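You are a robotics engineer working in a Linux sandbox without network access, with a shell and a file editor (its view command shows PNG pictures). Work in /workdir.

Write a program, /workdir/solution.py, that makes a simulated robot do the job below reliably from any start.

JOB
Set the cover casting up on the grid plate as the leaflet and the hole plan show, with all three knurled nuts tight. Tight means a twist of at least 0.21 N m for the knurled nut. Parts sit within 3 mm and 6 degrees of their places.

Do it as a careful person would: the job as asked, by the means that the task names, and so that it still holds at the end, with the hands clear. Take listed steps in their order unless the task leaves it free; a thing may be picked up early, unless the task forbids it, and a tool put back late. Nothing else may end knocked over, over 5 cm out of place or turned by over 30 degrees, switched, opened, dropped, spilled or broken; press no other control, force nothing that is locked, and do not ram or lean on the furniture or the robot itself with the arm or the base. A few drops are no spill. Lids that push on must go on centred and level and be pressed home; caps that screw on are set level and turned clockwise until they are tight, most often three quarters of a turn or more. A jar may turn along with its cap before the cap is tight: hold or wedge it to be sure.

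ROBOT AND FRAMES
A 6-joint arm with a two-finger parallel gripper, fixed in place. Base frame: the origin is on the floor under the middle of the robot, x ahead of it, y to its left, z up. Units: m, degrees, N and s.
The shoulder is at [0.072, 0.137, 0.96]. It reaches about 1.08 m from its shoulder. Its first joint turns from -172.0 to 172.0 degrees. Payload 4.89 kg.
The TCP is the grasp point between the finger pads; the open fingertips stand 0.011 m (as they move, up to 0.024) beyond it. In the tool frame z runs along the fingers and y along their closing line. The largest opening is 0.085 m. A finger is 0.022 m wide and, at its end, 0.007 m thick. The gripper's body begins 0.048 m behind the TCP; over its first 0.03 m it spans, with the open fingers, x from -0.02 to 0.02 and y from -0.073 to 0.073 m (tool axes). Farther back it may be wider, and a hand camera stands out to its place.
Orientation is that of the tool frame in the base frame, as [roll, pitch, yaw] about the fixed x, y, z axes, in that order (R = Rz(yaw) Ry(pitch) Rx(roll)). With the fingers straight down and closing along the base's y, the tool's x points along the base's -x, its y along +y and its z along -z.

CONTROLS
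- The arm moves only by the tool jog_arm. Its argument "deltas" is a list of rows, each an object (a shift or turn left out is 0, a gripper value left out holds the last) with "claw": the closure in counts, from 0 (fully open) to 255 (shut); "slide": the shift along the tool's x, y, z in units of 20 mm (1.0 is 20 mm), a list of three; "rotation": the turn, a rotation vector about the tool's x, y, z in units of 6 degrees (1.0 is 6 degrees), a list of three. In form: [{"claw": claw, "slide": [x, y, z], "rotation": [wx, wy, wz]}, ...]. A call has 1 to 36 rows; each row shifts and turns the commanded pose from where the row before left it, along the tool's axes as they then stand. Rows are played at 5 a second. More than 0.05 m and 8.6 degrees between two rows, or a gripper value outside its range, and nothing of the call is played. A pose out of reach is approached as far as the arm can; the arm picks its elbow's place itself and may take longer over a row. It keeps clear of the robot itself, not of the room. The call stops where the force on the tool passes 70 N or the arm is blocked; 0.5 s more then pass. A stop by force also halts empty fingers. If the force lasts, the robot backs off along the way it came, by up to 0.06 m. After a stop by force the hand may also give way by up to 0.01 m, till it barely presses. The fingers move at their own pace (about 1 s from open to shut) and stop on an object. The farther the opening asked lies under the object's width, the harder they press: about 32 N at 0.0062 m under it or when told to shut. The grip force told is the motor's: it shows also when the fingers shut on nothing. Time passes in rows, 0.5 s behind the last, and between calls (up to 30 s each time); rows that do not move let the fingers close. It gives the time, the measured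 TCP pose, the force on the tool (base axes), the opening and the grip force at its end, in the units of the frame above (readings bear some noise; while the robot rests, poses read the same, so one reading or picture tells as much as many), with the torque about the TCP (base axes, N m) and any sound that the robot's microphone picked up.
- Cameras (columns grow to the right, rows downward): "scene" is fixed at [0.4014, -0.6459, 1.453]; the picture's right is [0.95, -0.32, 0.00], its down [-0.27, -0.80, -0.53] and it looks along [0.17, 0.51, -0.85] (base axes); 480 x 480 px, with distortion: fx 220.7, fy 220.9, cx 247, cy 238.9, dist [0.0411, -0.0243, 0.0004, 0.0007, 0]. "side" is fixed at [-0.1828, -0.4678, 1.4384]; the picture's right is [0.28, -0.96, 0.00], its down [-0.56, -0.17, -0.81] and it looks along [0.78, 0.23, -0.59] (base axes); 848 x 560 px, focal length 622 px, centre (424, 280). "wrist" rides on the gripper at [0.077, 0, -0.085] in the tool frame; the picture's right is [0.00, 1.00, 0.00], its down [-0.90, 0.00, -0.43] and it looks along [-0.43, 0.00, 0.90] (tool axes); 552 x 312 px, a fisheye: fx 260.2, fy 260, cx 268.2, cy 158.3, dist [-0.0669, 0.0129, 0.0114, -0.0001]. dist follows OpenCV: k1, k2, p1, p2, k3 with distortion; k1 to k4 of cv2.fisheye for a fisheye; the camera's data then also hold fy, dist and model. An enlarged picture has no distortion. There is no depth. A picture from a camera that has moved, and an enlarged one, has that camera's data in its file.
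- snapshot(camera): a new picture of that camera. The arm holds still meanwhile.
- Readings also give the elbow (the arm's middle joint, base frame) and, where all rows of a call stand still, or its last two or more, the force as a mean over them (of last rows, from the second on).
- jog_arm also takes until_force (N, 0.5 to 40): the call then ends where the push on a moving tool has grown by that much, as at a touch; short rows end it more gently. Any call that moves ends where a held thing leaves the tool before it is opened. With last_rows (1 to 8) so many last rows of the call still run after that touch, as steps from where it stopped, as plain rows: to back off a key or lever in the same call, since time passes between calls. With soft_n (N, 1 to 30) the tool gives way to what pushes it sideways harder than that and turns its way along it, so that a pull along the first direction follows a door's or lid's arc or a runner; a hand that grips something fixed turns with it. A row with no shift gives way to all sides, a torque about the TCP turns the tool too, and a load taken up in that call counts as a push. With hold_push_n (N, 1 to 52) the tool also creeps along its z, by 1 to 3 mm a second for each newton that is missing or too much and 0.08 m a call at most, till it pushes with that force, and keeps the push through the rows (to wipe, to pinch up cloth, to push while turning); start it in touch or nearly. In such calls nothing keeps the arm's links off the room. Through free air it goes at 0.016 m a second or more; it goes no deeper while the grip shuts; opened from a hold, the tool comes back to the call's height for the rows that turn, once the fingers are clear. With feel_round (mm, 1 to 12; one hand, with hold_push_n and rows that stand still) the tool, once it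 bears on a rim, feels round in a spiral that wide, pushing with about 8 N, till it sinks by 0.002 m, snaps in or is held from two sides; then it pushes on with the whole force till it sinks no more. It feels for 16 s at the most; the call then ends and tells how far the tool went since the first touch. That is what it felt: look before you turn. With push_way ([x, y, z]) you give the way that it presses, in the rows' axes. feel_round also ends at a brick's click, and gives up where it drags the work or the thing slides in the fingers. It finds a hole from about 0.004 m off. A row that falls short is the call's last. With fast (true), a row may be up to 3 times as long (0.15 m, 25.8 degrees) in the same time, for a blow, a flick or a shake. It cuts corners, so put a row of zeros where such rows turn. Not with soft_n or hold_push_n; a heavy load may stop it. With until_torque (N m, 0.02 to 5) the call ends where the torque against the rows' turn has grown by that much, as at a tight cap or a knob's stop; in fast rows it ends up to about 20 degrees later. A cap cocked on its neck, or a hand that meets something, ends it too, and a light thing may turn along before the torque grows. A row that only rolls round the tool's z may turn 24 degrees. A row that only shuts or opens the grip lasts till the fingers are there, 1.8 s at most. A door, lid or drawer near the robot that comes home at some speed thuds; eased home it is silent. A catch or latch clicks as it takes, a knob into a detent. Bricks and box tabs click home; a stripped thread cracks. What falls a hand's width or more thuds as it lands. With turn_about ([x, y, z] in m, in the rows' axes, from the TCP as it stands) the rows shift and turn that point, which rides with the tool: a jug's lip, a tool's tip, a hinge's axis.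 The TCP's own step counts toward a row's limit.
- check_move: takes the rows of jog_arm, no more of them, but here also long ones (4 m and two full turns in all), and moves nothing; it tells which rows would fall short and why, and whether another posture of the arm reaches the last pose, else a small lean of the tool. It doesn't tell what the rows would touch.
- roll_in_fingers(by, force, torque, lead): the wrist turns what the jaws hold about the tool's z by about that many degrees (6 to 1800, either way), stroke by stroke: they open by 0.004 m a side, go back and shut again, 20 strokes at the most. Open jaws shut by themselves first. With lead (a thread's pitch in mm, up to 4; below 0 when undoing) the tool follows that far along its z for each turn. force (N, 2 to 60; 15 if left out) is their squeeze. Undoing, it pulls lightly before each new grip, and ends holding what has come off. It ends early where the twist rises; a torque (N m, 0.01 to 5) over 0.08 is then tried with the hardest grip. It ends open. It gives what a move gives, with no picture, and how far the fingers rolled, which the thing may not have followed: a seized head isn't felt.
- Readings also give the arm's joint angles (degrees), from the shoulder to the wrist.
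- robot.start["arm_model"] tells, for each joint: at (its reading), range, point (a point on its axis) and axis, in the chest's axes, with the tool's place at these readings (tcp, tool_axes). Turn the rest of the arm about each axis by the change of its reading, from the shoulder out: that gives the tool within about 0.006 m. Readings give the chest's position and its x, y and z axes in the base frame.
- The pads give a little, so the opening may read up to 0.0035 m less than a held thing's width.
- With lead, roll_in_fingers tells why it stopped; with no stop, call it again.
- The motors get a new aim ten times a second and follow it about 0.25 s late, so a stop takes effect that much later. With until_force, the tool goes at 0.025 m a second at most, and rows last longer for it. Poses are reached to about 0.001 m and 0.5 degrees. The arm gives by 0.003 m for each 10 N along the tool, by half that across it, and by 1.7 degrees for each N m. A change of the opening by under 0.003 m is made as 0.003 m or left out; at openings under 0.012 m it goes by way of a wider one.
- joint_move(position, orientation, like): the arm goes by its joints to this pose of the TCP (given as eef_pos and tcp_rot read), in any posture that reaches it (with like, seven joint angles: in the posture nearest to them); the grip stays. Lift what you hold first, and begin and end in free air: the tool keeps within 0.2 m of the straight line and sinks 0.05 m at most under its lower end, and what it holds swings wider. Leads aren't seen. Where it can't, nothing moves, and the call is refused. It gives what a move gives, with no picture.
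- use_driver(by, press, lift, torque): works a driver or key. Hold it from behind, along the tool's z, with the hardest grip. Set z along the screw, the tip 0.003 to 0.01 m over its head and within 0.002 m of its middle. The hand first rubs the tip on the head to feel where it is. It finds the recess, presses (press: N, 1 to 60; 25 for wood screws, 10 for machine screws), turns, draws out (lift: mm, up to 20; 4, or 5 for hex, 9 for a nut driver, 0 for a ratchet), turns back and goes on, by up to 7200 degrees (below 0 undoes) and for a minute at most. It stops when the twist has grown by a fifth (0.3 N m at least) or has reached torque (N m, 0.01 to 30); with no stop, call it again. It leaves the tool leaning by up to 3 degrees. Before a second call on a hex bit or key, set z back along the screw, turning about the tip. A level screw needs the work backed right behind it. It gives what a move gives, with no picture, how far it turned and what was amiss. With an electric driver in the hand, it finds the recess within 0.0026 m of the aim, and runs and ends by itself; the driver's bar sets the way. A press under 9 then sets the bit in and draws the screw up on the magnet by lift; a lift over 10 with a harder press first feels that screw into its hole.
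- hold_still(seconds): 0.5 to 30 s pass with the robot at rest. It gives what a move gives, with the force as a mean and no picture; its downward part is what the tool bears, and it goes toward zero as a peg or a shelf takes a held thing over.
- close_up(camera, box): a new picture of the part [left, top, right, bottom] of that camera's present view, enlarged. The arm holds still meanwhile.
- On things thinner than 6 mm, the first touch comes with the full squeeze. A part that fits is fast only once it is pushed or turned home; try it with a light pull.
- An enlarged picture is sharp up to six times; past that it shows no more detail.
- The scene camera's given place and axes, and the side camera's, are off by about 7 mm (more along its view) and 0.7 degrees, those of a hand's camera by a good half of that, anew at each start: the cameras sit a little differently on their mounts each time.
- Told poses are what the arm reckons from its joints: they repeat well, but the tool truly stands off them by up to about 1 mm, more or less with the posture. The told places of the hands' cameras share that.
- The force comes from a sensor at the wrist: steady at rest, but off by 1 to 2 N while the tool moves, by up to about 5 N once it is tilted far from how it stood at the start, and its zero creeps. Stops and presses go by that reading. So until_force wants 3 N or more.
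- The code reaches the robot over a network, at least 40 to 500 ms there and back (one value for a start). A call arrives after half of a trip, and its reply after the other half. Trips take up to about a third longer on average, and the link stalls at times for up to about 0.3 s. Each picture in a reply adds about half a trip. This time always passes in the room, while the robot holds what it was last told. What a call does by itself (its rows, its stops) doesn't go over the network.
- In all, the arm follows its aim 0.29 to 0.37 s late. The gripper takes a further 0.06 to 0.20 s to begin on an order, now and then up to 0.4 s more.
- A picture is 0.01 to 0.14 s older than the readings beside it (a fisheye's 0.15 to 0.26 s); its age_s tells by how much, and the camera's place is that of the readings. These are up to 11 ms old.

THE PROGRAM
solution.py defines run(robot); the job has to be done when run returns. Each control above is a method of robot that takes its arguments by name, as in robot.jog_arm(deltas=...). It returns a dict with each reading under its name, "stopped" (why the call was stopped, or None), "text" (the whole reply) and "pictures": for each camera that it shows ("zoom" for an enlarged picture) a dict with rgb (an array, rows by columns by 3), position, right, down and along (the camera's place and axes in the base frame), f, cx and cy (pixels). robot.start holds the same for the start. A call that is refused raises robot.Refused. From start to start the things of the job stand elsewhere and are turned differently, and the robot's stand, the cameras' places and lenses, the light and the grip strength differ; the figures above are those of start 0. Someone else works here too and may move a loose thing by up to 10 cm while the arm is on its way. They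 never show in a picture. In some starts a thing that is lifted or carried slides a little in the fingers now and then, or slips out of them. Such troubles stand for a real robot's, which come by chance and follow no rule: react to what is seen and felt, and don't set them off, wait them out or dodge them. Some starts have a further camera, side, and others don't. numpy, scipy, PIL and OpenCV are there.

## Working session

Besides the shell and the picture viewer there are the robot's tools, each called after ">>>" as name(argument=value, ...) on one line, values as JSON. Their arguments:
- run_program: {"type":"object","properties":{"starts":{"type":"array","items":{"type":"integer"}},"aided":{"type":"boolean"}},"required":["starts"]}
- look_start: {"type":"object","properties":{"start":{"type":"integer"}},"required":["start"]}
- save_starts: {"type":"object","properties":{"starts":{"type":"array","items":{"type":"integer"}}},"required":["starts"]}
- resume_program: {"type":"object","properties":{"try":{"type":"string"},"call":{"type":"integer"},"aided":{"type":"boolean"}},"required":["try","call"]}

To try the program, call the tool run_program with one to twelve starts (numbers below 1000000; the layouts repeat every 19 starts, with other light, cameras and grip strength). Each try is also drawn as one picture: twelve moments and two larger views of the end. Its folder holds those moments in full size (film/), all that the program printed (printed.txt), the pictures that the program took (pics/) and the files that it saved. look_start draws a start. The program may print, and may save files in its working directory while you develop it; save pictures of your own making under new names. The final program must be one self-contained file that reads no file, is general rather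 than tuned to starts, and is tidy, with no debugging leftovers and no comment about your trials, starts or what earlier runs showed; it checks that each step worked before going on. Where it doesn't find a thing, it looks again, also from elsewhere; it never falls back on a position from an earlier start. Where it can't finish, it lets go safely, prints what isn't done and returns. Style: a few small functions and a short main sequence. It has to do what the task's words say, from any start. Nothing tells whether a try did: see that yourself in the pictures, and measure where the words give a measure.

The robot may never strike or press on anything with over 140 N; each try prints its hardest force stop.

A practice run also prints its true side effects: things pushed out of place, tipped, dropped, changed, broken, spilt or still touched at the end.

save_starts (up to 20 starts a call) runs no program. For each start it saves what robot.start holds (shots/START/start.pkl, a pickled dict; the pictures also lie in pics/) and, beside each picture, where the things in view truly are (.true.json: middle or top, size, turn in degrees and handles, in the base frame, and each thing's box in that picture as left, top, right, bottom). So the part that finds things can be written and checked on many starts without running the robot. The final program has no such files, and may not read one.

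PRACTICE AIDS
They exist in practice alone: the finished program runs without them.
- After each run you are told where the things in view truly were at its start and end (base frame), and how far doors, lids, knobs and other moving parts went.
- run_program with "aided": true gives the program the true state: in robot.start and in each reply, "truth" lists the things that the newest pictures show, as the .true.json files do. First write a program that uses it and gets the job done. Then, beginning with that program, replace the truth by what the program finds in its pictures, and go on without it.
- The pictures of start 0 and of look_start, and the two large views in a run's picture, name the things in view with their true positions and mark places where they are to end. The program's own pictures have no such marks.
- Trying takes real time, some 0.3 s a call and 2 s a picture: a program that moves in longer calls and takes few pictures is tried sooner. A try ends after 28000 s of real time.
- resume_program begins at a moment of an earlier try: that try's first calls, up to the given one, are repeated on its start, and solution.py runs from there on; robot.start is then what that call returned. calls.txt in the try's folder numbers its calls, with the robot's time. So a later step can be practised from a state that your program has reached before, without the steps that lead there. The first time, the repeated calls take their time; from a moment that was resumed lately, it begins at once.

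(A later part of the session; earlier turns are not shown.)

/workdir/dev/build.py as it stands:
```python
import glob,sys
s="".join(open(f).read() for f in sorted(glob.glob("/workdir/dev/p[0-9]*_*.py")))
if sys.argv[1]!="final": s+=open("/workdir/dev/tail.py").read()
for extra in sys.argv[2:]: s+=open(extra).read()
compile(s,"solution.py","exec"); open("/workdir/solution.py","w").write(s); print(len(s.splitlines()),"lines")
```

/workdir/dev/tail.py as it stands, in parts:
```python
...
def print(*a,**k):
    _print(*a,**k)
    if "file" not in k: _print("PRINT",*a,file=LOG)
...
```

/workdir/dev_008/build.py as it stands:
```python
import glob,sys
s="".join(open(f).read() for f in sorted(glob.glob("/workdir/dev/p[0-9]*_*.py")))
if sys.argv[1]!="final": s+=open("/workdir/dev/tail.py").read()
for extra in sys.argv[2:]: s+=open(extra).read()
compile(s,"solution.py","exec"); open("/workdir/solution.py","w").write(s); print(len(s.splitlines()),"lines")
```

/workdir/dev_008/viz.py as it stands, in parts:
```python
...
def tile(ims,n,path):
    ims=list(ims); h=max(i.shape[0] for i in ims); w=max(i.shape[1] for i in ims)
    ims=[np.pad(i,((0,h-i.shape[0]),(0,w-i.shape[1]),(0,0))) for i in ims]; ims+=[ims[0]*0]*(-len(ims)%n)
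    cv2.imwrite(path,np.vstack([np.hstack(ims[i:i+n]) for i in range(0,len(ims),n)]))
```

```bash
cd /workdir/dev; cat p7_bench.py p8_grips.py
```

```text
# ---------------------------------------------------------------- what stands on the bench

FURNITURE = {"sheet": 1, "plan": 1, "rack": 1, "holder": 1}
PARTS = {"casting": 1, "washer": 3, "clamp": 3, "nut": 3, "heel": 3, "dowel": 2, "ball": 1, "button": 3}
CARDS = ("sheet", "plan")
PEGS = ("button", "dowel", "heel", "ball")
ROUND = PEGS + ("washer", "nut")
BROAD = ("plate", "rack", "casting", "clamp")


@dataclass(eq=False)
class Thing:
    kind: str
    pose: np.ndarray
    loose: bool = False

    @property
    def shape(self):
        return SHAPES[self.kind]

    @property
    def middle(self):
        return apply(self.pose, self.shape.middle)

    @property
    def tilt(self):
        return tilt_of(self.pose)

    @property
    def upset(self):
        """Whether it has to be turned over before it can be set in its place."""
        return self.tilt > (90 if self.kind in PEGS else 0)

    @property
    def solids(self):
        return [apply(self.pose, piece) for piece in self.shape.solids]

    @property
    def skin(self):
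        return apply(self.pose, self.shape.skin)

    def depth_of(self, points):
        """How deep the deepest of the points lies inside this thing; below 0 if all are outside."""
        local = apply(inverse(self.pose), points)
        return max(-(local @ faces[:, :3].T + faces[:, 3]).max(1).min() for faces in self.shape.faces)


def rest_attitudes(kind):
    """The ways in which a thing may lie on a level face."""
    if kind in PEGS + ("nut",):
        on_head = [turn(y=180)] * (kind in ("button", "nut"))
        return [np.eye(4), *on_head] + [turn(z=yaw) @ turn(y=90) for yaw in range(0, 360, 20)]
    yaws = {"sheet": range(-40, 41, 5), "plan": range(-40, 41, 5), "rack": range(0, 180, 10),
            "casting": range(0, 90, 10), "holder": range(0, 180, 10), "clamp": range(0, 180, 10)}
    return [turn(z=yaw) for yaw in yaws.get(kind, [0])]


def refit(kind, pose, views):
    """Fits a resting thing to the views, leaving it only the freedom that it has."""
    if kind in CARDS:
        return fit(SHAPES[kind], pose, views, (20, 20, 0.1, 0.1, 0.1, 5), 12 * MM)
    if tilt_of(pose) == 90:
        return fit(SHAPES[kind], pose, views, (5, 5, 1.5 if len(views) > 1 else 0.3, 3, 3, 10))
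    return fit(SHAPES[kind], pose, views, (5, 5, 0.3, 0.1, 0.1, 0.1 if kind in ROUND else 8))


def right_way_round(kind, pose, views):
    """Fits a thing that was matched by its outline; the holes tell which way round it lies."""
    middle = shift(*SHAPES[kind].middle[:2])
    ways = {"casting": (0, 90, 180, 270), "clamp": (0, 180)}.get(kind, [0])
    return max((refit(kind, pose @ middle @ turn(z=way) @ inverse(middle), views) for way in ways), key=lambda result: result[1])


class Bench:
    """The things that have been found, and the search for the others."""

    def __init__(self, plate, eye):
        self.plate, self.height, self.eye = plate, plate[2, 3] - PLATE_HEIGHT, eye
        self.things = [Thing("plate", plate)]
        self.failures = []   # tool poses at which something went wrong
        self.top = self.grid = None

    def note_screens(self):
        self.eye.screens = [thing for thing in self.things if not thing.loose and thing.kind in BROAD]

    def supports(self, point):
        """The heights of the faces that may carry a thing at this point."""
        skin = np.vstack([thing.skin for thing in self.things if not thing.loose and thing.kind not in CARDS])
        tops = skin[np.linalg.norm((skin - point)[:, :2], axis=1) < 6 * MM, 2]
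        return {self.height, tops.max(initial=self.height)}

    def resting(self, kind, attitude, point, floor):
        """The pose of a thing that rests on that floor with its middle over the point."""
        shape, turned = SHAPES[kind], frame(self.plate[:3, :3]) @ attitude
        lowest = apply(turned, shape.corners)[:, 2].min()
        return shift(*(point - apply(turned, shape.middle))[:2], floor - lowest) @ turned

    def has_room(self, thing, instead_of=None):
        return all(other.depth_of(thing.skin) < 3 * MM for other in self.things if other is not instead_of)

    def unexplained(self, view, colour):
        """How much each pixel has that colour, though no known thing accounts for it."""
        known = [thing for thing in self.things if thing.shape.colour == colour or thing.kind in CARDS]
        return view.colours[colour] * (1 - view.cover([solid for thing in known for solid in thing.solids]))

    def mosaic(self, views, images, height):
        """The images laid over each other on a plane at that height over the bench, and its points."""
        grid = level_grid(raised(self.plate, height - PLATE_HEIGHT), 2 * MM, 320, 150)
        total, seen = 0, 0
        for view, image in zip(views, images):
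            pixels = view.project(grid)
            total, seen = total + sample(image * view.clear, pixels), seen + sample(view.clear, pixels)
        return total / np.maximum(seen, 1), grid

    def find_top(self, views):
        """Marks the bench's top, as far as the views show its wood."""
        wood, self.grid = self.mosaic(views, [view.colours["wood"] for view in views], 0)
        points = cv2.findNonZero(cv2.erode(np.uint8(wood > 0.6), np.ones((9, 9))))
        self.top = cv2.fillConvexPoly(np.zeros(wood.shape, np.uint8), cv2.convexHull(points), 1)

    def seeds(self, kind, views, images):
        """Places on the bench where the images show a patch that may be such a thing."""
        if kind in CARDS:
            return apply(self.plate, [(x, 0.28, 0) for x in (-0.3, -0.1, 0.1, 0.3)])
        likeness, grid = self.mosaic(views, images, 15 * MM)
        width = np.ptp(SHAPES[kind].corners, axis=0)[:2].min() / (2 * MM)
        likeness = cv2.GaussianBlur(likeness, None, width / 3.5) * self.top
        window = np.ones((int(SHAPES[kind].radius / (3 * MM)) | 1,) * 2)
        peaks = (likeness == cv2.dilate(likeness, window)) & (likeness > 0.2)
        return grid[peaks][np.argsort(-likeness[peaks])[:12]]

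    def candidates(self, kind, seed, views, images):
        """The likeliest ways in which such a thing may lie near the seed, each with the quality of its fit."""
        shape = SHAPES[kind]
        cell = np.clip(shape.radius / 18, 2 * MM, 10 * MM)
        span = {"sheet": 10, "plan": 10, "clamp": 14, "holder": 14}.get(kind, 5)
        floors = self.supports(seed) if kind in PARTS else [self.height]
        matches = [match(shape, self.resting(kind, attitude, seed, floor), views, images, cell, span)
                   for attitude, floor in product(rest_attitudes(kind), floors)]
        matches.sort(key=lambda result: -result[0])
        likely = [pose for score, pose in matches if score > max(0.2, 0.7 * matches[0][0])]
        fits = [right_way_round(kind, pose, views)
                for tilt in (0, 90, 180) for pose in [pose for pose in likely if tilt_of(pose) == tilt][:2]]
        return [(Thing(kind, pose, kind in PARTS), quality) for pose, quality in fits]

    def find(self, kind, count, views):
        """Adds up to that many things of a kind that the views show."""
        shape = SHAPES[kind]
        images = [self.unexplained(view, shape.colour) for view in views]
        found = [pair for seed in self.seeds(kind, views, images) for pair in self.candidates(kind, seed, views, images)]
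        for _ in range(count):
            found = [(thing, quality) for thing, quality in found if kind in CARDS or self.has_room(thing)]
            cell = np.clip(shape.radius / 25, 1.5 * MM, 10 * MM)
            scores = [quality * match(shape, thing.pose, views, images, cell, 0)[0] * (0.85 if thing.upset else 1)
                      for thing, quality in found]
            if max(scores, default=0) < 0.15:
                return
            self.things.append(found[np.argmax(scores)][0])
            images = [self.unexplained(view, shape.colour) for view in views]

    def take_stock(self, views):
        """Finds the loose parts anew, and any fixed thing that is still unknown."""
        self.things = [thing for thing in self.things if not thing.loose]
        self.find_top(views)
        for kind, count in {**FURNITURE, **PARTS}.items():
            missing = count - sum(thing.kind == kind for thing in self.things)
            if missing:
                self.note_screens()
                self.find(kind, missing, views)

    def recognise(self, thing, view):
        """Fits a thing anew to a close view; tells whether it lies as was thought. Fails if it is not there."""
        pose, quality = refit(thing.kind, thing.pose, [view])
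        rivals = self.candidates(thing.kind, thing.middle, [view], [view.colours[thing.shape.colour]])
        rivals = [(rival.pose, merit) for rival, merit in rivals if merit > quality + 0.1 and self.has_room(rival, thing)]
        pose, quality = max(rivals + [(pose, quality)], key=lambda result: result[1])
        if quality < 0.45:
            raise Trouble(f"the {thing.kind} is not where it was")
        thing.pose, thought = pose, thing.pose
        return not rivals and alike(pose, thought, 6 * MM, 10)

    def loose(self, kind=None):
        return [thing for thing in self.things if thing.loose and kind in (None, thing.kind)]

    def open_spots(self, thing, tilt):
        """Poses of that tilt for a thing on the roomiest parts of the bench."""
        inland = cv2.distanceTransform(np.pad(self.top, 1), cv2.DIST_L2, 5)[1:-1:5, 1:-1:5].ravel() * 2 * MM
        points = self.grid[::5, ::5].reshape(-1, 3)
        others = np.vstack([other.skin for other in self.things if other is not thing])
        room = np.minimum(cKDTree(others[:, :2]).query(points[:, :2])[0], inland - 0.01)
        worth = np.minimum(room, thing.shape.radius + 0.04) - 0.03 * np.linalg.norm(points - self.plate[:3, 3], axis=1)
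        for _ in range(4):
            best = worth.argmax()
            if room[best] > thing.shape.radius + 0.005:
                for yaw in [0] if thing.kind in ROUND and tilt != 90 else (270, 90, 240, 300, 60, 120, 0, 180, 210, 330, 30, 150):
                    yield self.resting(thing.kind, turn(z=yaw) @ turn(y=tilt), points[best], self.height)
            worth[np.linalg.norm(points - points[best], axis=1) < 0.1] = -1

    def plate_seen(self, view):
        """The plate's pose as this view has it, from the holes that nothing hides."""
        hidden = view.cover([solid for thing in self.things[1:] for solid in thing.solids], 3)
        holes = [hole for hole in SHAPES["plate"].holes if not sample(hidden, view.project(apply(self.plate, hole))).any()]
        return fit(Shape("pale", [], bulk=SHAPES["plate"].bulk, holes=holes), self.plate, [view], (2, 2, 0.2, 0.02, 0.02, 0.1), 3 * MM)


# ---------------------------------------------------------------- choosing grips

PLAY = 7 * MM          # how much wider than a part the fingers open
PEG_BODIES = {"button": (20, 32), "dowel": (18, 28), "heel": (18, 42), "ball": (18, 26)}   # width and top, in mm


@dataclass
class Grip:
    pose: np.ndarray   # of the tool, in the part's frame
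    width: float
    cost: float


def pinch(place, yaw, lean, width, cost=0.0):
    """A grip with the middle of the fingertips' edge at that place."""
    pose = place @ fingers_down(yaw) @ turn(y=lean) @ shift(z=-tip_depth(width * MM))
    return Grip(pose, width * MM, cost + abs(lean) / 20)


def over(lowest, lean, x=0):
    """The place for a pinch whose leaning fingertips reach down to that height (mm)."""
    return shift(x * MM, 0, (lowest + 11 * np.sin(np.radians(abs(lean)))) * MM)


def slanted_grips(kind):
    """The grips by which a peg or a nut can be taken lying and set down upright."""
    if kind == "nut":
        return [pinch(over(2.5, lean, np.sign(lean) * -3), 0, lean, 29) for lean in (-45, 45, -38, 38, -52, 52)]
    width, top = PEG_BODIES[kind]
    return [pinch(over(max(top - 24, 14), lean, np.sign(lean) * back), 0, lean, width)
            for size, back in ((35, 2.5), (45, 1), (55, 0)) for lean in (-size, size)]


def upright_grips(kind):
    """The grips by which a part can be set in its place."""
    if kind in PEGS:
        width, top = PEG_BODIES[kind]
        lows = {15: 0.5, max(top - 20, 15): 0, max(top - 8, 15): 1.5 if top < 40 else 0.5}
        return [pinch(over(low, lean), 0, lean, width, cost) for low, cost in lows.items() for lean in (0, -12, 12, -24, 24)
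                if over(low, lean)[2, 3] < (top - 5) * MM] + slanted_grips(kind)
    if kind == "clamp":
        return [pinch(over(2, lean, x), yaw, lean, 22, abs(x) / 20)
                for x, yaw, lean in product((0, -15, 12, -30), (0, 180), (0, -15, 15, -25))]
    if kind == "casting":
        return [pinch(over(14, lean), yaw, lean, 40) for yaw, lean in product((45, 225), (0, -15, 15, -25))]
    return [pinch(over(6, 0), 0, 0, 29)] if kind == "nut" else [pinch(over(1.8, 0), 0, 0, 24)]


def lying_grips(kind):
    """The grips from above on a lying peg or nut: across it, or by its two ends."""
    width, places = (29, [11]) if kind == "nut" else (PEG_BODIES[kind][0], (PEG_BODIES[kind][1] - 4, 19, 14))
    length = SHAPES[kind].corners[:, 2].max() / MM
    across = [pinch(shift(z=along * MM) @ turn(y=-90) @ shift(z=-bite * MM), yaw, lean, width, 6 - bite)
              for along, yaw, (lean, bite) in product(places, (0, 180), ((0, 6), (0, 3), (-20, 3)))]
    endwise = [pinch(shift(z=length / 2 * MM) @ turn(y=-90) @ shift(y=side * MM, z=-bite * MM) @ turn(y=tilt),
                     yaw, 0, length, 7 - bite + (abs(side) + abs(tilt)) / 4)
               for side, yaw, (bite, tilt) in product((0, -4, 4, -6.5, 6.5), (90, 270), ((6, 0), (3, 0), (3, -6), (3, 6)))]
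    return across + endwise


def shifting_grips(thing, tilt):
    """The grips by which a part can be moved to another spot, to rest there at that tilt."""
    kind = thing.kind
    if thing.tilt == 180:
        mirror = shift(z=(18 if kind == "nut" else 44) * MM) @ turn(y=180)
        grips = upright_grips(kind) if tilt == 180 else slanted_grips(kind)
        return [Grip(mirror @ grip.pose, grip.width, grip.cost) for grip in grips]
    if thing.tilt == 90:
        return lying_grips(kind) if tilt == 90 else slanted_grips(kind)
    leaning = {"nut": (8, 29), "washer": (5, 24)}
    if kind in leaning:
        height, width = leaning[kind]
        return upright_grips(kind) + [pinch(shift(z=height * MM), 0, lean, width) for lean in (-15, -25)]
    return upright_grips(kind)


class Room:
    """How near the hand comes to what stands on the bench."""

    def __init__(self, arm, bench, without=None):
        self.arm, self.floor, self.failures = arm, bench.height, bench.failures
        points = np.vstack([thing.skin for thing in bench.things if thing is not without])
        self.points = points[np.argsort(points[:, 2])]
        self.tree = cKDTree(self.points)

    def clearance(self, pose, opening, enough=8 * MM):
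        """The least gap, counted up to enough; the bulk of the hand is given a wider berth than the fingers."""
        if not self.arm.reaches(pose):
            return -1.0
        least = min(enough, self.tree.query(self.arm.posture(pose)[2])[0].min() - 0.085)
        near = self.points[np.sort(self.tree.query_ball_point(apply(pose, [0, 0, -0.07]), 0.15)).astype(int)]
        local = apply(inverse(pose), near)
        for low, high in hand_boxes(opening):
            berth, lowest = 4 * MM * (high[2] < 0), apply(pose, list(product(*zip(low, high))))[:, 2].min()
            above = local[np.searchsorted(near[:, 2], lowest - enough - berth):]
            gaps = np.linalg.norm(np.maximum(np.maximum(low - above, above - high), 0), axis=1)
            least = min(least, gaps.min(initial=1) - berth, lowest - self.floor - berth)
            if least < 0.8 * MM:
                break
        return least

    def best_spin(self, kind, pose, grip):
        """The least costly tool pose for that grip on a part; a round part may be taken from any side."""
        best = np.inf, None
        spins = range(0, 360, 15) if kind in ROUND else [0]
        for tool in (pose @ turn(z=spin) @ grip.pose for spin in spins):
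            if abs(tool[2, 1]) < 0.2 and tool[2, 2] < -0.5 and self.arm.reaches(tool):
                cost = abs(self.arm.posture(tool)[1]) / 150 + 3 * sum(alike(tool, failed, 0.01, 25) for failed in self.failures)
                sunk = tool @ shift(z=tip_depth(grip.width) - tip_depth(grip.width + PLAY))
                gap = self.clearance(sunk, grip.width + PLAY) if cost < best[0] else 0
                if gap > 0.8 * MM and all(self.clearance(raised(tool, z), grip.width + PLAY) > 0.8 * MM for z in (0.03, 0.14)):
                    best = min(best, (cost + 6 * MM / gap - 0.75, tool), key=lambda option: option[0])
        return best


@dataclass
class Plan:
    thing: Thing
    grip: Grip
    take: np.ndarray   # the tool's poses
    put: np.ndarray
    cost: float


def plan_move(arm, bench, thing, goal, grips, origin=None):
    """The best grip that leaves room for the hand both at the thing and at its goal, or None."""
    room, best = Room(arm, bench, without=thing), None
    for grip in sorted(grips, key=lambda grip: grip.cost):
        if best and best.cost <= grip.cost + 0.5:
            break
        take_cost, take = room.best_spin(thing.kind, thing.pose if origin is None else origin, grip)
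        put_cost, put = room.best_spin(thing.kind, goal, grip) if take is not None else (0, None)
        if put is not None and (best is None or grip.cost + take_cost + put_cost < best.cost):
            best = Plan(thing, grip, take, put, grip.cost + take_cost + put_cost)
    return best


def plan_shift(arm, bench, thing, tilt, serves=lambda pose: True):
    """A plan to set a thing down at that tilt on an open spot that serves, or None."""
    room = Room(arm, bench, without=thing)
    grips = [grip for grip in shifting_grips(thing, tilt) if room.best_spin(thing.kind, thing.pose, grip)[1] is not None]
    for spot in bench.open_spots(thing, tilt) if grips else []:
        plan = plan_move(arm, bench, thing, spot, grips)
        if plan and serves(spot):
            return plan
    return None


def ways_round(arm, bench, kind, goal):
    """For a part that no grip brings to its goal: tries to turn it over, to lay it handily, or to move a neighbour."""
    for wanted in bench.loose(kind):
        if wanted.upset:
            yield plan_shift(arm, bench, wanted, wanted.tilt - 90)
            yield plan_shift(arm, bench, wanted, wanted.tilt)
        else:
            yield plan_shift(arm, bench, wanted, wanted.tilt,
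                             lambda spot: plan_move(arm, bench, wanted, goal, upright_grips(kind), spot))
    places = [thing.middle for thing in bench.loose(kind)] + [goal[:3, 3]]
    gaps = {thing: cKDTree(thing.skin).query(places)[0].min() for thing in bench.loose() if thing.kind != kind}
    yield from (plan_shift(arm, bench, thing, thing.tilt) for thing in sorted(gaps, key=gaps.get) if gaps[thing] < 0.06)
```

```bash
cd /workdir/dev; cat p9_job.py tail.py data.py x_resume.py rep.py viz.py; cat /tmp/ed.py
```

```text
# ---------------------------------------------------------------- the job

# The set-up sheet's steps: the part, its hole, and its height (mm) and turn on the plate.
STEPS = ([("button", name, -12, 0) for name in ("C1", "E1", "D3")]
         + [("dowel", name, -12, 0) for name in ("C3", "E2")]
         + [("heel", name, -12, 0) for name in ("A1", "G1", "D5")]
         + [("casting", "D2", 20, 0)]
         + [("clamp", name, 30, yaw) for name, yaw in zip(STUDS, (0, 180, -90))]
         + [("washer", name, 42, 0) for name in STUDS]
         + [("nut", name, 49, 0) for name in STUDS]
         + [("ball", "G5", -12, 0)])
# How far above its seat a part first meets its hole, pin or stud.
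ENTRY = {"casting": 15 * MM, "clamp": 28 * MM, "washer": 16 * MM, "nut": 9 * MM, **dict.fromkeys(PEGS, 12 * MM)}
NUT_TORQUE = 0.35   # N m, well over the 0.21 asked for
NUT_LEAD = 1.25     # mm
NUT_RUN = 2160      # degrees from the stud's end to the washer
ATTEMPTS = 7


class Job:
    """Looking, fetching and setting down."""

    def __init__(self, robot):
        self.arm = Arm(robot)
        self.eye = Eye(self.arm)
        self.bench = None
        self.held = self.in_hand = None   # the thing in the fingers, and its pose in the tool's frame
        self.off_centre = []              # how far along the closing line the camera saw held things

    # ---- looking

    def get_bearings(self):
        """Finds the plate, the camera's true seat and everything on the bench."""
        plate, close = find_plate(self.arm, self.eye), []
        for yaw, lean in ((80, 0), (0, 20), (-80, 0)):
            attitude = fingers_down(heading(plate[:3, 1]) + yaw) @ turn(y=lean)
            self.arm.move(self.arm.within_reach(self.eye.aimed(plate[:3, 3], 0.26, attitude)))
            close.append(self.eye.shoot(plate[:3, 3], 0.13))
        set_white(self.eye, close[1], plate)
        self.bench = Bench(solve_mount(self.eye, plate, close), self.eye)
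        wide = self.overview()
        self.bench = Bench(solve_mount(self.eye, self.bench.plate, close + wide[1:-1]), self.eye)
        self.bench.take_stock(wide)

    def overview(self, attempt=0):
        """Pictures of the whole bench from a row of places high above it; each attempt has its own row."""
        plate, views = self.bench.plate, []
        way = np.sign(apply(inverse(plate), self.arm.pose[:3, 3])[0]) or 1
        for x in way * np.linspace(0.42, -0.42, 5 + attempt % 3):
            self.travel(self.arm.within_reach(plate @ shift(x, 0.06 * (attempt % 2) - 0.013, 0.29) @ fingers_down(90)), 0.085)
            views.append(self.eye.shoot(apply(plate, [x, -0.03, 0]), 0.27))
        return views

    def look_at(self, thing):
        return self.eye.shoot(thing.middle, thing.shape.radius + 0.035)

    def is_home(self, thing):
        """Looks whether a part sits at its place; from other sides too, if the first look leaves doubt."""
        for yaw in (None, -50, 50):
            if yaw is not None:
                attitude = fingers_down(heading(self.bench.plate[:3, 1]) + yaw)
                self.travel(self.arm.within_reach(self.eye.aimed(thing.middle, 0.24, attitude)))
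            pose, quality = refit(thing.kind, thing.pose, [self.look_at(thing)])
            if quality > 0.45 and alike(pose, thing.pose, 2.2 * MM, 4):
                return True
        return False

    # ---- moving

    def travel(self, goal, opening=None):
        """Goes up, across clear of the studs and the cards, and down to the goal."""
        plate, room = self.bench.plate, Room(self.arm, self.bench, without=self.held)
        load = apply(self.in_hand, self.held.shape.corners) if self.held else [[0, 0, 0.025]]
        for lift, draw in ((0.075, 0.0), (0.075, 0.07), (0.13, 0.12), (0.22, 0.15)):
            ends = [raised(pose, max(plate[2, 3] + lift - apply(pose, load)[:, 2].min(), 0)) for pose in (self.arm.pose, goal)]
            drawn = [shift(*-np.clip(apply(inverse(plate), pose[:3, 3])[1] + 0.05, 0, draw) * plate[:3, 1]) @ pose for pose in ends]
            way = [ends[0], *(drawn if draw else []), ends[1]]
            if all(room.clearance(pose, max(opening or 0, self.arm.opening)) > 0.5 * MM
                   and room.tree.query(apply(pose, load))[0].min() > 5 * MM for pose in self.arm.path(way, 0.02)[1:]):
                self.arm.move(*way, opening=opening)
                if not alike(self.arm.pose, goal, 5 * MM, 2):
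                    self.arm.move(goal)
                return
        raise Trouble("no clear way was found")

    def pick(self, plan):
        """Looks at the part from just above it; takes it if it lies as was thought, and tells whether it did."""
        thing, grip = plan.thing, plan.grip
        approach = inverse(thing.pose) @ plan.take @ shift(y=-np.median(self.off_centre or [0]))
        try:
            self.travel(raised(plan.take, 0.07), grip.width + PLAY)
            if not self.bench.recognise(thing, self.look_at(thing)):
                return False
            self.close_on(thing.pose @ approach, grip.width)
        except Trouble:
            self.bench.failures.append(plan.take)
            raise
        self.held, self.in_hand = thing, inverse(grip.pose)
        return True

    def close_on(self, take, width):
        """Feels down to a part, grips it and lifts it a little; sets it back if it begins to slip."""
        self.arm.move(raised(take, 0.045))
        if not self.arm.feel_to(take, 5, stride=4 * MM):
            self.arm.set_opening(0)
        if not self.arm.grips(width):
            raise Trouble("the fingers did not get round it")
        if self.arm.jog(self.arm.rows([raised(self.arm.pose, 0.03)], 0.01) + PAUSE) or not self.arm.grips(width):
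            if self.arm.gripping:
                self.arm.feel_to(take, 4, stride=4 * MM)
            raise Trouble("it slipped from the fingers")

    def see_load(self):
        """Finds how the part now sits in the fingers, and gives the picture."""
        hand, shape = self.arm.pose, self.held.shape
        view = self.eye.shoot(apply(hand @ self.in_hand, [0, 0, 0]), shape.radius + 0.04)
        slack = (2, 0.7, 2, 0.5, 3, 0.1 if self.held.kind in ROUND else 1)
        pose, quality = fit(shape, hand @ self.in_hand, [view], slack, axes=hand)
        if quality < 0.4 or not self.arm.gripping:
            raise Trouble(f"the {self.held.kind} is not in the fingers as it was")
        self.held.pose, self.in_hand = pose, inverse(hand) @ pose
        return view

    def line_up(self, plan):
        """Holds the part over its place and sees how both truly stand; gives the tool's pose with the part home."""
        kind, gripped = self.held.kind, inverse(plan.grip.pose)
        self.travel(raised(plan.put, ENTRY[kind] + (0.022 if kind in PEGS else 0.014)))
        plate, _ = self.bench.plate_seen(self.see_load())
        self.off_centre.append(apply(self.in_hand, self.held.shape.middle)[1] - apply(gripped, self.held.shape.middle)[1])
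        return plate @ inverse(self.bench.plate) @ plan.put @ gripped @ inverse(self.in_hand)

    def seat(self, home, entry):
        """Lowers the part home, feeling round for the hole if it lands on a rim; tells whether it got there."""
        self.arm.move(raised(home, entry + 4 * MM))
        self.arm.feel_to(raised(home, -2.5 * MM), 8)
        if self.arm.pose[2, 3] - home[2, 3] > 3.5 * MM and self.arm.gripping:
            self.arm.jog([{"slide": [0, 0, 0]}] * 5, hold_push_n=10, feel_round=4, push_way=(-self.arm.pose[2, :3]).tolist())
        return self.arm.pose[2, 3] - home[2, 3] < 3.5 * MM

    def screw_down(self, home, entry):
        """Sets a nut on its stud and turns it until it is tight; takes it off again if it binds early."""
        if np.linalg.norm(self.in_hand[:2, 3]) > 3.5 * MM or angle(self.in_hand[:3, 2], -UP) > 4:
            raise Trouble("the nut has slid in the fingers")
        self.arm.move(raised(home, entry + 4 * MM))
        self.arm.feel_to(home, 4, stride=1 * MM)
        rolled, stopped = self.arm.roll(2 * NUT_RUN, force=20, torque=NUT_TORQUE, lead=NUT_LEAD)
        if "torque asked" in stopped and rolled > 0.75 * NUT_RUN:
            return True
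        self.arm.roll(-rolled - 720, force=30, lead=-NUT_LEAD)
        return False

    def let_go(self, width):
        self.arm.set_opening(max(width + PLAY, self.arm.opening))
        self.held = None
        self.arm.move(raised(self.arm.pose, 0.05), stride=0.015)

    def put_down(self, tool):
        """Lowers the held part until the bench bears it."""
        self.travel(raised(tool, 0.02))
        self.arm.feel_to(raised(tool, -4 * MM), 4)
        self.held.pose = tool @ self.in_hand
        self.let_go(self.arm.opening + 2 * MM)

    def put_home(self, plan):
        """Sets the held part in its place, lets go and checks that it sits there."""
        thing = self.held
        for _ in range(3):
            if (self.screw_down if thing.kind == "nut" else self.seat)(self.line_up(plan), ENTRY[thing.kind]):
                break
            if not self.arm.gripping:
                raise Trouble(f"the {thing.kind} left the fingers")
        else:
            self.bench.failures.append(plan.put)
            raise Trouble(f"the {thing.kind} does not go home")
        self.let_go(plan.grip.width)
        thing.pose = plan.put @ inverse(plan.grip.pose)
        if not self.is_home(thing):
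            raise Trouble(f"the {thing.kind} does not sit in its place")
        thing.loose = False
        self.bench.note_screens()

    def free_hand(self):
        """Lays down whatever the hand holds, on an open spot if it has been carried."""
        if self.held and self.arm.gripping:
            self.arm.move(raised(self.arm.pose, 0.035), stride=0.01)
            room, grip = Room(self.arm, self.bench, without=self.held), Grip(inverse(self.in_hand), self.arm.opening, 0)
            tools = (room.best_spin(self.held.kind, spot, grip)[1] for spot in self.bench.open_spots(self.held, self.held.tilt))
            tool = next((tool for tool in tools if tool is not None), None)
            if tool is not None:
                self.put_down(tool)
        if self.arm.gripping:
            self.let_go(self.arm.opening)
        self.held = None

    def fetch(self, kind, goal):
        """Picks up the handiest part of a kind, first moving it or its neighbours if no grip would serve."""
        for _ in range(8):
            if not self.bench.loose(kind):
                raise Trouble(f"no {kind} was found")
            plans = (plan_move(self.arm, self.bench, thing, goal, upright_grips(kind)) for thing in self.bench.loose(kind))
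            direct = min(filter(None, plans), key=lambda plan: plan.cost, default=None)
            plan = direct or next(filter(None, ways_round(self.arm, self.bench, kind, goal)), None)
            if plan is None:
                break
            if self.pick(plan):
                if direct:
                    return plan
                self.put_down(plan.put)
        raise Trouble(f"there is no room to grip the {kind}")

    def install(self, kind, name, height, yaw):
        """Does one step of the sheet, starting over with a new look round whenever something goes wrong."""
        goal = self.bench.plate @ shift(*np.multiply([*grid_place(name).values(), height], MM)) @ turn(z=yaw)
        for attempt in range(ATTEMPTS):
            try:
                if attempt:
                    self.free_hand()
                    self.bench.take_stock(self.overview(attempt))
                return self.put_home(self.fetch(kind, goal))
            except Trouble as trouble:
                print(f"{kind} for {name}: {trouble}")
        raise Trouble(f"the {kind} could not be set at {name}")


def run(robot):
    job, to_do = Job(robot), list(STEPS)
    try:
        job.get_bearings()
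        while to_do:
            job.install(*to_do[0])
            to_do.pop(0)
        print("The casting is set up and its three nuts are tight.")
    except (Trouble, robot.Refused) as trouble:
        print(f"Stopped: {trouble}. Not done:", ", ".join(f"{kind} at {name}" for kind, name, *_ in to_do))
    with suppress(Trouble, robot.Refused):
        job.free_hand()
        job.arm.move(job.arm.within_reach(raised(job.arm.pose, 0.12)))


# ======== development wrapper
import pickle, sys, time, traceback
exec(open("/workdir/dev/viz.py").read())
LOG = open("log.txt", "w", buffering=1)
def say(*a): print(*a, file=LOG)
class Rec:
    def __init__(s, robot): s.robot=robot; s.start=robot.start; s.Refused=robot.Refused; s.n=0; s.last=robot.start; s.pics=[]
    def __getattr__(s, name):
        def call(**k):
            r=getattr(s.robot,name)(**k); s.n+=1
            if name=="close_up":
                z=r["pictures"]["zoom"]; z["n"]=s.n; s.pics.append((s.n,z,s.last.get("gripper_width"))); return r
            if name=="check_move": return r
            s.last=r
            if name=="roll_in_fingers" and "fingers rolled" not in r:
                say("NO KEY",list(r)); r["fingers rolled"]=float(r["text"].split("fingers rolled:")[1].split()[0])
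            o={a:b for a,b in k.items() if a!="deltas"}
            say(f"  #{s.n} t={r['t']:.0f} {name} rows={len(k.get('deltas',[]))} {o if o else ''} pos={r['eef_pos']} F={r['wrist_force']} T={r['torque']} w={r['gripper_width']} g={r['grip_force']} stop={r['stopped']}")
            if name!="jog_arm" or "feel_round" in k or "sound" in r["text"].lower(): say("     ",[l for l in r["text"].split("\n") if l.split(":")[0] not in ("t","eef_pos","tcp_rot","wrist_force","mean force","torque","gripper_width","grip_force","joint angles","elbow","chest position","chest axes")])
            return r
        return call
_fit=fit; _View=View.__init__
def _init(self,picture,eye): _View(self,picture,eye); self.n=picture.get("n",0); self.drawn=[]
View.__init__=_init
def fit(shape,pose,views,slack,search=4*MM,axes=np.eye(4)):
    p,q=_fit(shape,pose,views,slack,search,axes)
    if QUIET: return p,q
    if len(views)==1 and JOB and JOB[0].bench is not None and len(JOB[0].bench.things)>1:
        v=views[0]; kind=next((k for k,x in SHAPES.items() if x is shape),"plate"); A=axes[:3,:3]
        d=(apply(p,shape.middle)-apply(pose,shape.middle))@A*1000; r=rotation_vector(p@inverse(pose))@A
        say(f"  fit #{v.n} {kind} q={q:.2f} d={d.round(1)} r={r.round(1)}")
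        FITS.append((v.n,kind,pose,slack,search,axes,p,q,STAGE[0],[(t.kind,t.pose,t.loose) for t in JOB[0].bench.things]))
        v.drawn.append((shape,p)); cv2.imwrite(f"fit{v.n:03d}.jpg",draw(v,v.drawn))
    return p,q
FITS=[]; QUIET=[]; STAGE=[""]
_cand=Bench.candidates
def _candidate(self,kind,seed,views,images):
    QUIET.append(1); r=_cand(self,kind,seed,views,images); QUIET.pop()
    if len(views)==1: say("  rivals",[(t.tilt,round(float(q),2)) for t,q in r])
    return r
Bench.candidates=_candidate
JOB=[]; _job=Job.__init__
def _jinit(self,robot): _job(self,robot); JOB.append(self)
Job.__init__=_jinit
def _trace(cls,name,show):
    f=getattr(cls,name)
    def g(self,*a,**k):
        say(name,show(self,*a,**k)); STAGE[0]=name
        try: return f(self,*a,**k)
        except Trouble as e: say("  TROUBLE in",name,":",e); raise
    setattr(cls,name,g)
def _rel(p): return np.round(apply(inverse(JOB[0].bench.plate),p)*1000)
_trace(Job,"pick",lambda s,p,*a,**k:f"{p.thing.kind} at {_rel(p.thing.middle)} cost {p.cost:.1f} lean {angle(p.take[:3,2],-UP):.0f}/{angle(p.put[:3,2],-UP):.0f}")
_trace(Job,"line_up",lambda s,p,*a,**k:f"to {_rel((p.put@inverse(p.grip.pose))[:3,3])}")
_trace(Job,"seat",lambda s,h,*a,**k:f"home {h[:3,3].round(4)}")
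_trace(Job,"screw_down",lambda s,h,*a,**k:f"home {h[:3,3].round(4)}")
_trace(Job,"put_down",lambda s,h,*a,**k:f"at {_rel(h[:3,3])}")
_trace(Job,"is_home",lambda s,*a,**k:"")
_trace(Job,"free_hand",lambda s,*a,**k:"")
_trace(Job,"install",lambda s,*a,**k:f"======== {a}")
_print=print
def print(*a,**k):
    _print(*a,**k)
    if "file" not in k: _print("PRINT",*a,file=LOG)
_match=match
def match(shape,pose,views,images,cell,span):
    sc,p=_match(shape,pose,views,images,cell,span)
    if len(views)==1 and not QUIET: say(f"  match {sc:.2f} d={((p-pose)[:2,3]*1000).round()}")
    return sc,p
_stock=Bench.take_stock
def _take(self,views,*a,**k):
    _stock(self,views,*a,**k)
    say("stock:"," ".join(f"{t.kind}{_rel(t.middle)[:2]}{ {0:'',90:'L',180:'HEAD'}[t.tilt]}" for t in self.things if t.loose or t.kind in FURNITURE))
    tile([draw(v,[(t.kind,t.pose) for t in self.things]) for v in views],3,f"stock{views[0].n:03d}.jpg")
Bench.take_stock=_take
_run=run
def AFTER(job): pass
def run(robot):
    rec=Rec(robot)
    try: _run(rec); AFTER(JOB[0])
    except Exception: say(traceback.format_exc()); print(traceback.format_exc()[-600:])
    j=JOB[0]
    pickle.dump(dict(pics=rec.pics,fits=FITS,start={k:v for k,v in robot.start.items() if k!="pictures"},wrist=robot.start["pictures"]["wrist"],
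        correction=j.eye.correction,balance=j.eye.balance,things=[(t.kind,t.pose,t.loose) for t in j.bench.things] if j.bench else None),open("log.pkl","wb"))
import pickle, json, types, glob
for f in sorted(glob.glob("/workdir/dev/p[0-9]_*.py")):
    exec(compile(open(f).read(),f,"exec"))
STARTS=[0,1,2,3,5,8,13,15,18]
def load(s,run="006"):
    d=pickle.load(open(f"/workdir/runs/{run}_start{s}/log.pkl","rb"))
    st=dict(d["start"]); st["pictures"]={"wrist":d["wrist"]}
    arm=Arm(types.SimpleNamespace(start=st)); eye=Eye(arm)
    return d,arm,eye
def truth(s): return json.load(open(f"/workdir/shots/{s%19}/pics/000_side.true.json"))["things"]
exec(open("/workdir/dev/viz.py").read())
def prepared(s):
    d,arm,eye=load(s)
    cal=[View(z,eye) for z in d['log'] if z['tag']=='cal']
    wide=[View(z,eye) for z in d['log'] if z['tag']=='wide']
    p=plate_fitted(cal[0]); p=solve_mount(eye,p,cal); p=solve_mount(eye,p,cal+wide[1:4]); set_white(eye,cal[0],p)
    eye.cal=cal
    return arm,eye,p,wide
def setup(s,run):
    d,arm,eye=load(s,run); eye.correction=d["correction"]; eye.balance=d["balance"]
    b=Bench(d["things"][0][1],eye)
    def view(n):
        _,z,w=next(p for p in d["pics"] if p[0]==n); v=View(z,eye); v.opening=w if w is not None else 0.085; v.n=n; return v
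    return d,arm,eye,b,view
def stock_views(d,s,run,k=0):
    first=sorted(int(f[-7:-4]) for f in glob.glob(f"/workdir/runs/{run}_start{s}/stock*.jpg"))[k]
    ns=[p[0] for p in d["pics"] if p[0]>=first]; out=[ns[0]]
    for n in ns[1:]:
        z=next(p[1] for p in d["pics"] if p[0]==n)
        if z["position"][2]<1.05: break
        out.append(n)
    return out

def resumed(robot, name, things=None):
    import types
    d=pickle.load(open(f"/workdir/runs/{name}/log.pkl","rb")); st=dict(d["start"]); st["pictures"]={"wrist":d["wrist"]}
    rec=Rec(robot); now=robot.start; rec.start=st; job=Job(rec); job.arm.reading=now; rec.last=now
    job.eye.correction=d["correction"]; job.eye.balance=d["balance"]; job.bench=Bench(d["things"][0][1],job.eye)
    job.bench.things=[Thing(*t) for t in (things or d["things"])]; job.bench.note_screens()
    return job,rec,d
import sys,glob,re
for d in sorted(glob.glob(f"/workdir/runs/{sys.argv[1]}_start*"),key=lambda p:int(p.split("start")[1])):
    L=open(d+"/log.txt").read().split("\n"); t=[re.search(r" t=(\d+)",l) for l in L]; t=[int(m.group(1)) for m in t if m]
    last=None; ev=[]
    for l in L:
        m=re.match(r"  #(\d+)",l)
        if m: last=m.group(1)
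        if l.startswith("PRINT"): ev.append(f"#{last} {l[6:150]}")
        if l.startswith("put_down"): ev.append(f"#{last} {l}")
        if "feel_round" in l and m: ev.append(f"#{last} FEEL")
        if "Error" in l: ev.append(l)
        m2=re.match(r"  fit #(\d+) (\w+) q=([\d.]+) d=\[(.*?)\] r=\[(.*?)\]",l)
        if m2:
            dd=[float(x) for x in m2.group(4).split()]; rr=[float(x) for x in m2.group(5).split()]
            if (float(m2.group(3))<0.55 and m2.group(2)!="plate") or max(map(abs,dd))>3 or max(map(abs,rr))>5: ev.append(f"fit#{m2.group(1)} {m2.group(2)} q{m2.group(3)} {dd} {rr}")
    print(d.split("/")[-1],f"t={t[-1]}"); [print("    ",e) for e in ev]
def draw(view, items, scale=1, extras=False):
    im=cv2.resize(np.ascontiguousarray(view.raw[...,::-1]),None,fx=scale,fy=scale,interpolation=cv2.INTER_CUBIC)
    for it in items:
        shape,pose=it[:2]; shape=SHAPES[shape] if isinstance(shape,str) else shape
        if extras:
            for pc in shape.blinds+shape.bulk:
                pts,_,_=rim(apply(pose,pc),view,3)
                for u in (view.project(pts)+.5)*scale: cv2.circle(im,(int(u[0]),int(u[1])),0,(255,0,255),-1)
        pts,n,h=outline(shape,pose,view,0.7*MM)
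        for u in (view.project(pts)+.5)*scale: cv2.circle(im,(int(u[0]),int(u[1])),0 if scale<2 else 1,(0,255,0),-1)
        if len(it)>2:
            u=view.project(apply(pose,shape.middle))*scale
            if abs(u).max()<5000: cv2.putText(im,it[2],(int(u[0])+8,int(u[1])-8),0,.38,(0,255,255),1)
    return im
def tile(ims,n,path):
    ims=list(ims); h=max(i.shape[0] for i in ims); w=max(i.shape[1] for i in ims)
    ims=[np.pad(i,((0,h-i.shape[0]),(0,w-i.shape[1]),(0,0))) for i in ims]; ims+=[ims[0]*0]*(-len(ims)%n)
    cv2.imwrite(path,np.vstack([np.hstack(ims[i:i+n]) for i in range(0,len(ims),n)]))
def sub(f,a,b,n=1):
    f="/workdir/dev/"+f; s=open(f).read(); assert s.count(a)>=1,(f,a); open(f,"w").write(s.replace(a,b) if n==0 else s.replace(a,b,n))
```

```bash
cd /workdir/dev; cp -r /workdir/dev /workdir/dev_009; python3 build.py final; ls /workdir/runs | tail -20
```

```text
1311 lines
008_start15
008_start2
008_start3
008_start4
008_start5
008_start6
008_start8
009_start10
009_start11
009_start12
009_start13
009_start14
009_start16
009_start17
009_start3
009_start6
009_start7
009_start9
010_start14
011_start14
```

>>> run_program(starts=[19])

```text
start 19: the program ran to its end; ended at 1322 s after 385 calls; force stops 0; side effects: none; picture: runs/012_start19/film.png
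truly, at the start (base frame, m): rest button middle [1.013, 0.101, 0.756], turned 73.0 degrees; rest button middle [0.822, -0.103, 0.764], turned 54.0 degrees; rest button middle [0.554, -0.146, 0.756], turned 54.0 degrees; bullet dowel middle [0.736, 0.01, 0.763], turned -23.0 degrees; bullet dowel middle [1.076, 0.06, 0.763], turned -23.0 degrees; heel post middle [0.972, -0.133, 0.764], turned 125.0 degrees; heel post middle [1.044, -0.08, 0.764], turned 104.0 degrees; heel post middle [0.766, 0.095, 0.764], turned 72.0 degrees; probe ball post middle [0.797, -0.034, 0.766], turned -121.0 degrees; cover casting middle [0.417, -0.587, 0.756], turned 29.0 degrees; strap clamp middle [0.497, -0.409, 0.746], turned -69.0 degrees; thick washer middle [0.361, -0.353, 0.755], turned -135.0 degrees; strap clamp middle [0.493, -0.246, 0.746], turned 132.0 degrees; thick washer middle [0.396, -0.389, 0.755], turned -134.0 degrees; strap clamp middle [0.512, -0.519, 0.746], turned -35.0 degrees; thick washer middle [0.432, -0.424, 0.755], turned -135.0 degrees
truly, at the end (base frame, m): rest button middle [0.626, -0.187, 0.766], turned 13.0 degrees; rest button middle [0.683, -0.13, 0.766], turned 84.0 degrees; rest button middle [0.711, -0.215, 0.766], turned 16.0 degrees; bullet dowel middle [0.739, -0.187, 0.773], turned -54.0 degrees; bullet dowel middle [0.654, -0.215, 0.773], turned 86.0 degrees; heel post middle [0.57, -0.244, 0.774], turned 140.0 degrees; heel post middle [0.767, -0.272, 0.774], turned -173.0 degrees; heel post middle [0.739, -0.074, 0.774], turned 102.0 degrees; probe ball post middle [0.683, -0.357, 0.776], turned 179.0 degrees; cover casting middle [0.683, -0.186, 0.798], turned -135.0 degrees; strap clamp middle [0.597, -0.217, 0.798], turned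 -135.0 degrees; thick washer middle [0.739, -0.244, 0.807], turned -22.0 degrees; strap clamp middle [0.741, -0.245, 0.798], turned -45.0 degrees; thick washer middle [0.598, -0.216, 0.807], turned -43.0 degrees; strap clamp middle [0.712, -0.102, 0.798], turned 45.0 degrees; thick washer middle [0.711, -0.103, 0.807], turned -55.0 degrees
button for C1: the fingers did not get round it
button for D3: the button does not go home
washer for D4: stopped in row 6: the held thing left the tool; the commanded pose is now the measured one
The casting is set up and its three nuts are tight.
```

```bash
cd /workdir/dev; grep -n "" /workdir/runs/009_start10/log.txt | sed -n '/#5[0-9] /,/#8[0-5] /p' | cut -c1-230 | head -70; python3 - <<'E'
import cv2,numpy as np
exec(open("viz.py").read())
ims=[cv2.imread(f"/workdir/runs/009_start10/fit{n:03d}.jpg") for n in (61,67,73)]
import glob
print(sorted(glob.glob("/workdir/runs/009_start10/fit0*.jpg")))
print([i.shape for i in ims])
tile(ims,3,"/workdir/v/a.jpg")
E
```

```text
53:  #50 t=131 jog_arm rows=1  pos=[0.5568, -0.3225, 0.7912] F=[-1.3, -0.5, 0.5] T=[0.11, -0.19, 0.03] w=0.0271 g=0.0 stop=None
54:  #51 t=133 jog_arm rows=6  pos=[0.5565, -0.3223, 0.839] F=[-0.7, -1.0, 1.1] T=[0.19, -0.12, -0.02] w=0.0271 g=0.1 stop=None
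55:is_home 
56:  fit #52 button q=0.79 d=[ 0.5 -0.  -0.2] r=[ 0. -0.  0.]
57:install ======== ('button', 'D3', -12, 0)
58:pick button at [-202.   26.   -6.] cost 1.8 lean 0/0
59:  #53 t=138 jog_arm rows=14  pos=[0.8003, -0.2317, 0.8611] F=[-0.1, -0.3, 0.0] T=[0.05, -0.02, 0.01] w=0.0271 g=0.0 stop=None
60:  fit #54 button q=0.67 d=[ 0.  -0.2  0. ] r=[ 0.  0. -0.]
61:  rivals [(0, 0.69), (90, 0.28), (90, 0.34), (180, 0.55)]
62:  #55 t=140 jog_arm rows=3  pos=[0.8, -0.2329, 0.8337] F=[-0.6, -0.3, 0.6] T=[0.06, -0.12, 0.02] w=0.0271 g=0.1 stop=None
63:  #56 t=144 jog_arm rows=14 {'until_force': 5} pos=[0.8007, -0.232, 0.7881] F=[-0.2, -0.2, 0.7] T=[0.02, -0.04, 0.02] w=0.0271 g=0.0 stop=None
64:  #57 t=146 jog_arm rows=1  pos=[0.8008, -0.232, 0.7882] F=[-0.2, -0.1, 0.8] T=[0.02, -0.03, 0.02] w=0.0195 g=36.8 stop=None
65:  #58 t=148 jog_arm rows=6  pos=[0.8002, -0.2318, 0.8183] F=[0.0, -0.3, -0.9] T=[0.05, -0.01, 0.0] w=0.0195 g=36.8 stop=None
66:line_up to [  0.  -0. -12.]
67:  #59 t=150 jog_arm rows=9  pos=[0.6395, -0.3565, 0.8857] F=[-0.5, 0.6, -0.5] T=[-0.06, -0.06, 0.01] w=0.0195 g=36.4 stop=None
68:  #60 t=152 jog_arm rows=4  pos=[0.6392, -0.3558, 0.8321] F=[-0.1, -0.3, -0.3] T=[0.05, -0.02, 0.01] w=0.0195 g=37.2 stop=None
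69:  fit #61 button q=0.68 d=[ 2.  -0.8 -3.4] r=[ 0.8 -4.9  0. ]
70:  fit #61 plate q=0.97 d=[-0.1 -0.2  0.1] r=[0. 0. 0.]
71:seat home [ 0.6421 -0.3593  0.7948]
72:  #62 t=154 jog_arm rows=3  pos=[0.642, -0.3595, 0.8111] F=[0.0, -0.3, -0.2] T=[0.03, 0.0, 0.01] w=0.0195 g=36.6 stop=None
73:  #63 t=157 jog_arm rows=15 {'until_force': 8} pos=[0.6418, -0.3592, 0.7988] F=[-0.3, -0.1, 0.4] T=[0.05, -0.03, 0.02] w=0.0195 g=36.2 stop=stopped in row 13: the force on the tool changed by as much as was asked; the commanded
74:  #64 t=164 jog_arm rows=5 {'hold_push_n': 10, 'feel_round': 4, 'push_way': [-0.08541692313736747, -0.01043351284694806, 0.9962906659461472]} pos=[0.6383, -0.3565, 0.7988] F=[-0.2, 0.9, 1.5] T=[0.13, 0.09, 0.01] w=0.0195 g=37.0
75:      ["joints allow a turn about the tool's z of: [170.0, -170.0]", 'the tool went since the first touch: [-0.0034, 0.0027, -0.0001]', 'stopped in row 5: it sank and bears again, or is held from two sides; the commanded pose i
76:line_up to [  0.  -0. -12.]
77:  #65 t=165 jog_arm rows=5  pos=[0.6391, -0.3561, 0.8821] F=[-0.3, -0.8, -0.5] T=[0.13, -0.03, 0.01] w=0.0195 g=36.9 stop=None
78:  #66 t=167 jog_arm rows=4  pos=[0.639, -0.3562, 0.832] F=[-0.3, 0.1, -0.1] T=[-0.01, -0.05, 0.0] w=0.0195 g=36.6 stop=None
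79:  fit #67 button q=0.89 d=[-0.3  0.  -3. ] r=[ -0.1 -10.   -0. ]
80:  fit #67 plate q=0.96 d=[-0.2  0.   0.1] r=[-0. -0.  0.]
81:seat home [ 0.6447 -0.3617  0.7908]
82:  #68 t=169 jog_arm rows=4  pos=[0.6439, -0.3624, 0.8069] F=[1.3, 1.0, -1.0] T=[-0.1, 0.15, 0.06] w=0.0195 g=36.7 stop=None
83:  #69 t=172 jog_arm rows=15 {'until_force': 8} pos=[0.6444, -0.3615, 0.7983] F=[0.4, 0.8, 1.2] T=[-0.06, 0.14, 0.06] w=0.0195 g=37.3 stop=stopped in row 10: the force on the tool changed by as much as was asked; the commanded p
84:  #70 t=178 jog_arm rows=5 {'hold_push_n': 10, 'feel_round': 4, 'push_way': [-0.26050450864264835, -0.013480102984844908, 0.9653785204780405]} pos=[0.6412, -0.3594, 0.798] F=[0.8, 0.2, 0.2] T=[0.01, 0.03, 0.02] w=0.0191 g=36.9 
85:      ["joints allow a turn about the tool's z of: [170.0, -170.0]", 'the tool went since the first touch: [-0.0034, 0.0022, -0.0003]', 'stopped in row 5: it sank and bears again, or is held from two sides; the commanded pose i
86:line_up to [  0.  -0. -12.]
87:  #71 t=180 jog_arm rows=6  pos=[0.638, -0.3566, 0.8792] F=[-0.5, -0.1, -0.2] T=[0.03, -0.07, 0.01] w=0.0191 g=36.7 stop=None
88:  #72 t=182 jog_arm rows=4  pos=[0.6395, -0.3557, 0.8324] F=[-0.3, -0.4, -0.4] T=[0.07, -0.06, 0.01] w=0.0191 g=36.5 stop=None
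89:  fit #73 button q=0.43 d=[  7.1  -0.3 -11.5] r=[-0.1 -9.1  0. ]
90:  fit #73 plate q=0.95 d=[ 0.  -0.2  0.2] r=[-0. -0.  0.]
91:seat home [ 0.6492 -0.3655  0.7759]
92:  #74 t=185 jog_arm rows=6  pos=[0.6497, -0.3667, 0.8026] F=[1.6, 1.6, 21.8] T=[0.06, 0.29, 0.11] w=0.0191 g=36.8 stop=None
93:  #75 t=187 jog_arm rows=22 {'until_force': 8} pos=[0.6497, -0.367, 0.7988] F=[1.0, 0.4, 0.7] T=[-0.05, 0.13, 0.09] w=0.0191 g=37.0 stop=stopped in row 6: the force on the tool changed by as much as was asked; the commanded pos
94:  #76 t=193 jog_arm rows=5 {'hold_push_n': 10, 'feel_round': 4, 'push_way': [-0.40673664307580015, -0.012755086427613138, 0.9134564088940713]} pos=[0.647, -0.3632, 0.7883] F=[1.6, -0.3, 0.9] T=[-0.06, 0.15, 0.11] w=0.0191 g=36.
95:      ["joints allow a turn about the tool's z of: [170.0, -170.0]", 'the tool went since the first touch: [-0.0028, 0.0029, -0.0103]', 'stopped in row 5: it sank and bears again, or is held from two sides; the commanded pose i
96:PRINT button for D3: the button does not go home
97:free_hand 
98:  #77 t=195 jog_arm rows=6  pos=[0.6468, -0.3633, 0.8231] F=[1.4, 0.4, -1.2] T=[-0.03, 0.2, 0.08] w=0.0191 g=36.8 stop=None
99:  #78 t=197 jog_arm rows=1  pos=[0.6468, -0.3632, 0.823] F=[1.9, 0.5, -0.5] T=[-0.05, 0.25, 0.11] w=0.0264 g=0.1 stop=None
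100:  #79 t=199 jog_arm rows=6  pos=[0.6467, -0.3637, 0.8733] F=[1.5, -0.1, -0.6] T=[0.04, 0.21, 0.07] w=0.0264 g=0.0 stop=None
101:  #80 t=203 jog_arm rows=13  pos=[0.8903, -0.0849, 1.052] F=[-0.7, -0.4, 0.3] T=[0.08, -0.12, 0.0] w=0.0851 g=0.0 stop=None
['/workdir/runs/009_start10/fit025.jpg', '/workdir/runs/009_start10/fit032.jpg', '/workdir/runs/009_start10/fit037.jpg', '/workdir/runs/009_start10/fit040.jpg', '/workdir/runs/009_start10/fit047.jpg', '/workdir/runs/009_start10/fit052.jpg', '/workdir/runs/009_start10/fit054.jpg', '/workdir/runs/009_start10/fit061.jpg', '/workdir/runs/009_start10/fit067.jpg', '/workdir/runs/009_start10/fit073.jpg', '/workdir/runs/009_start10/fit093.jpg']
[(552, 552, 3), (552, 552, 3), (552, 552, 3)]
```

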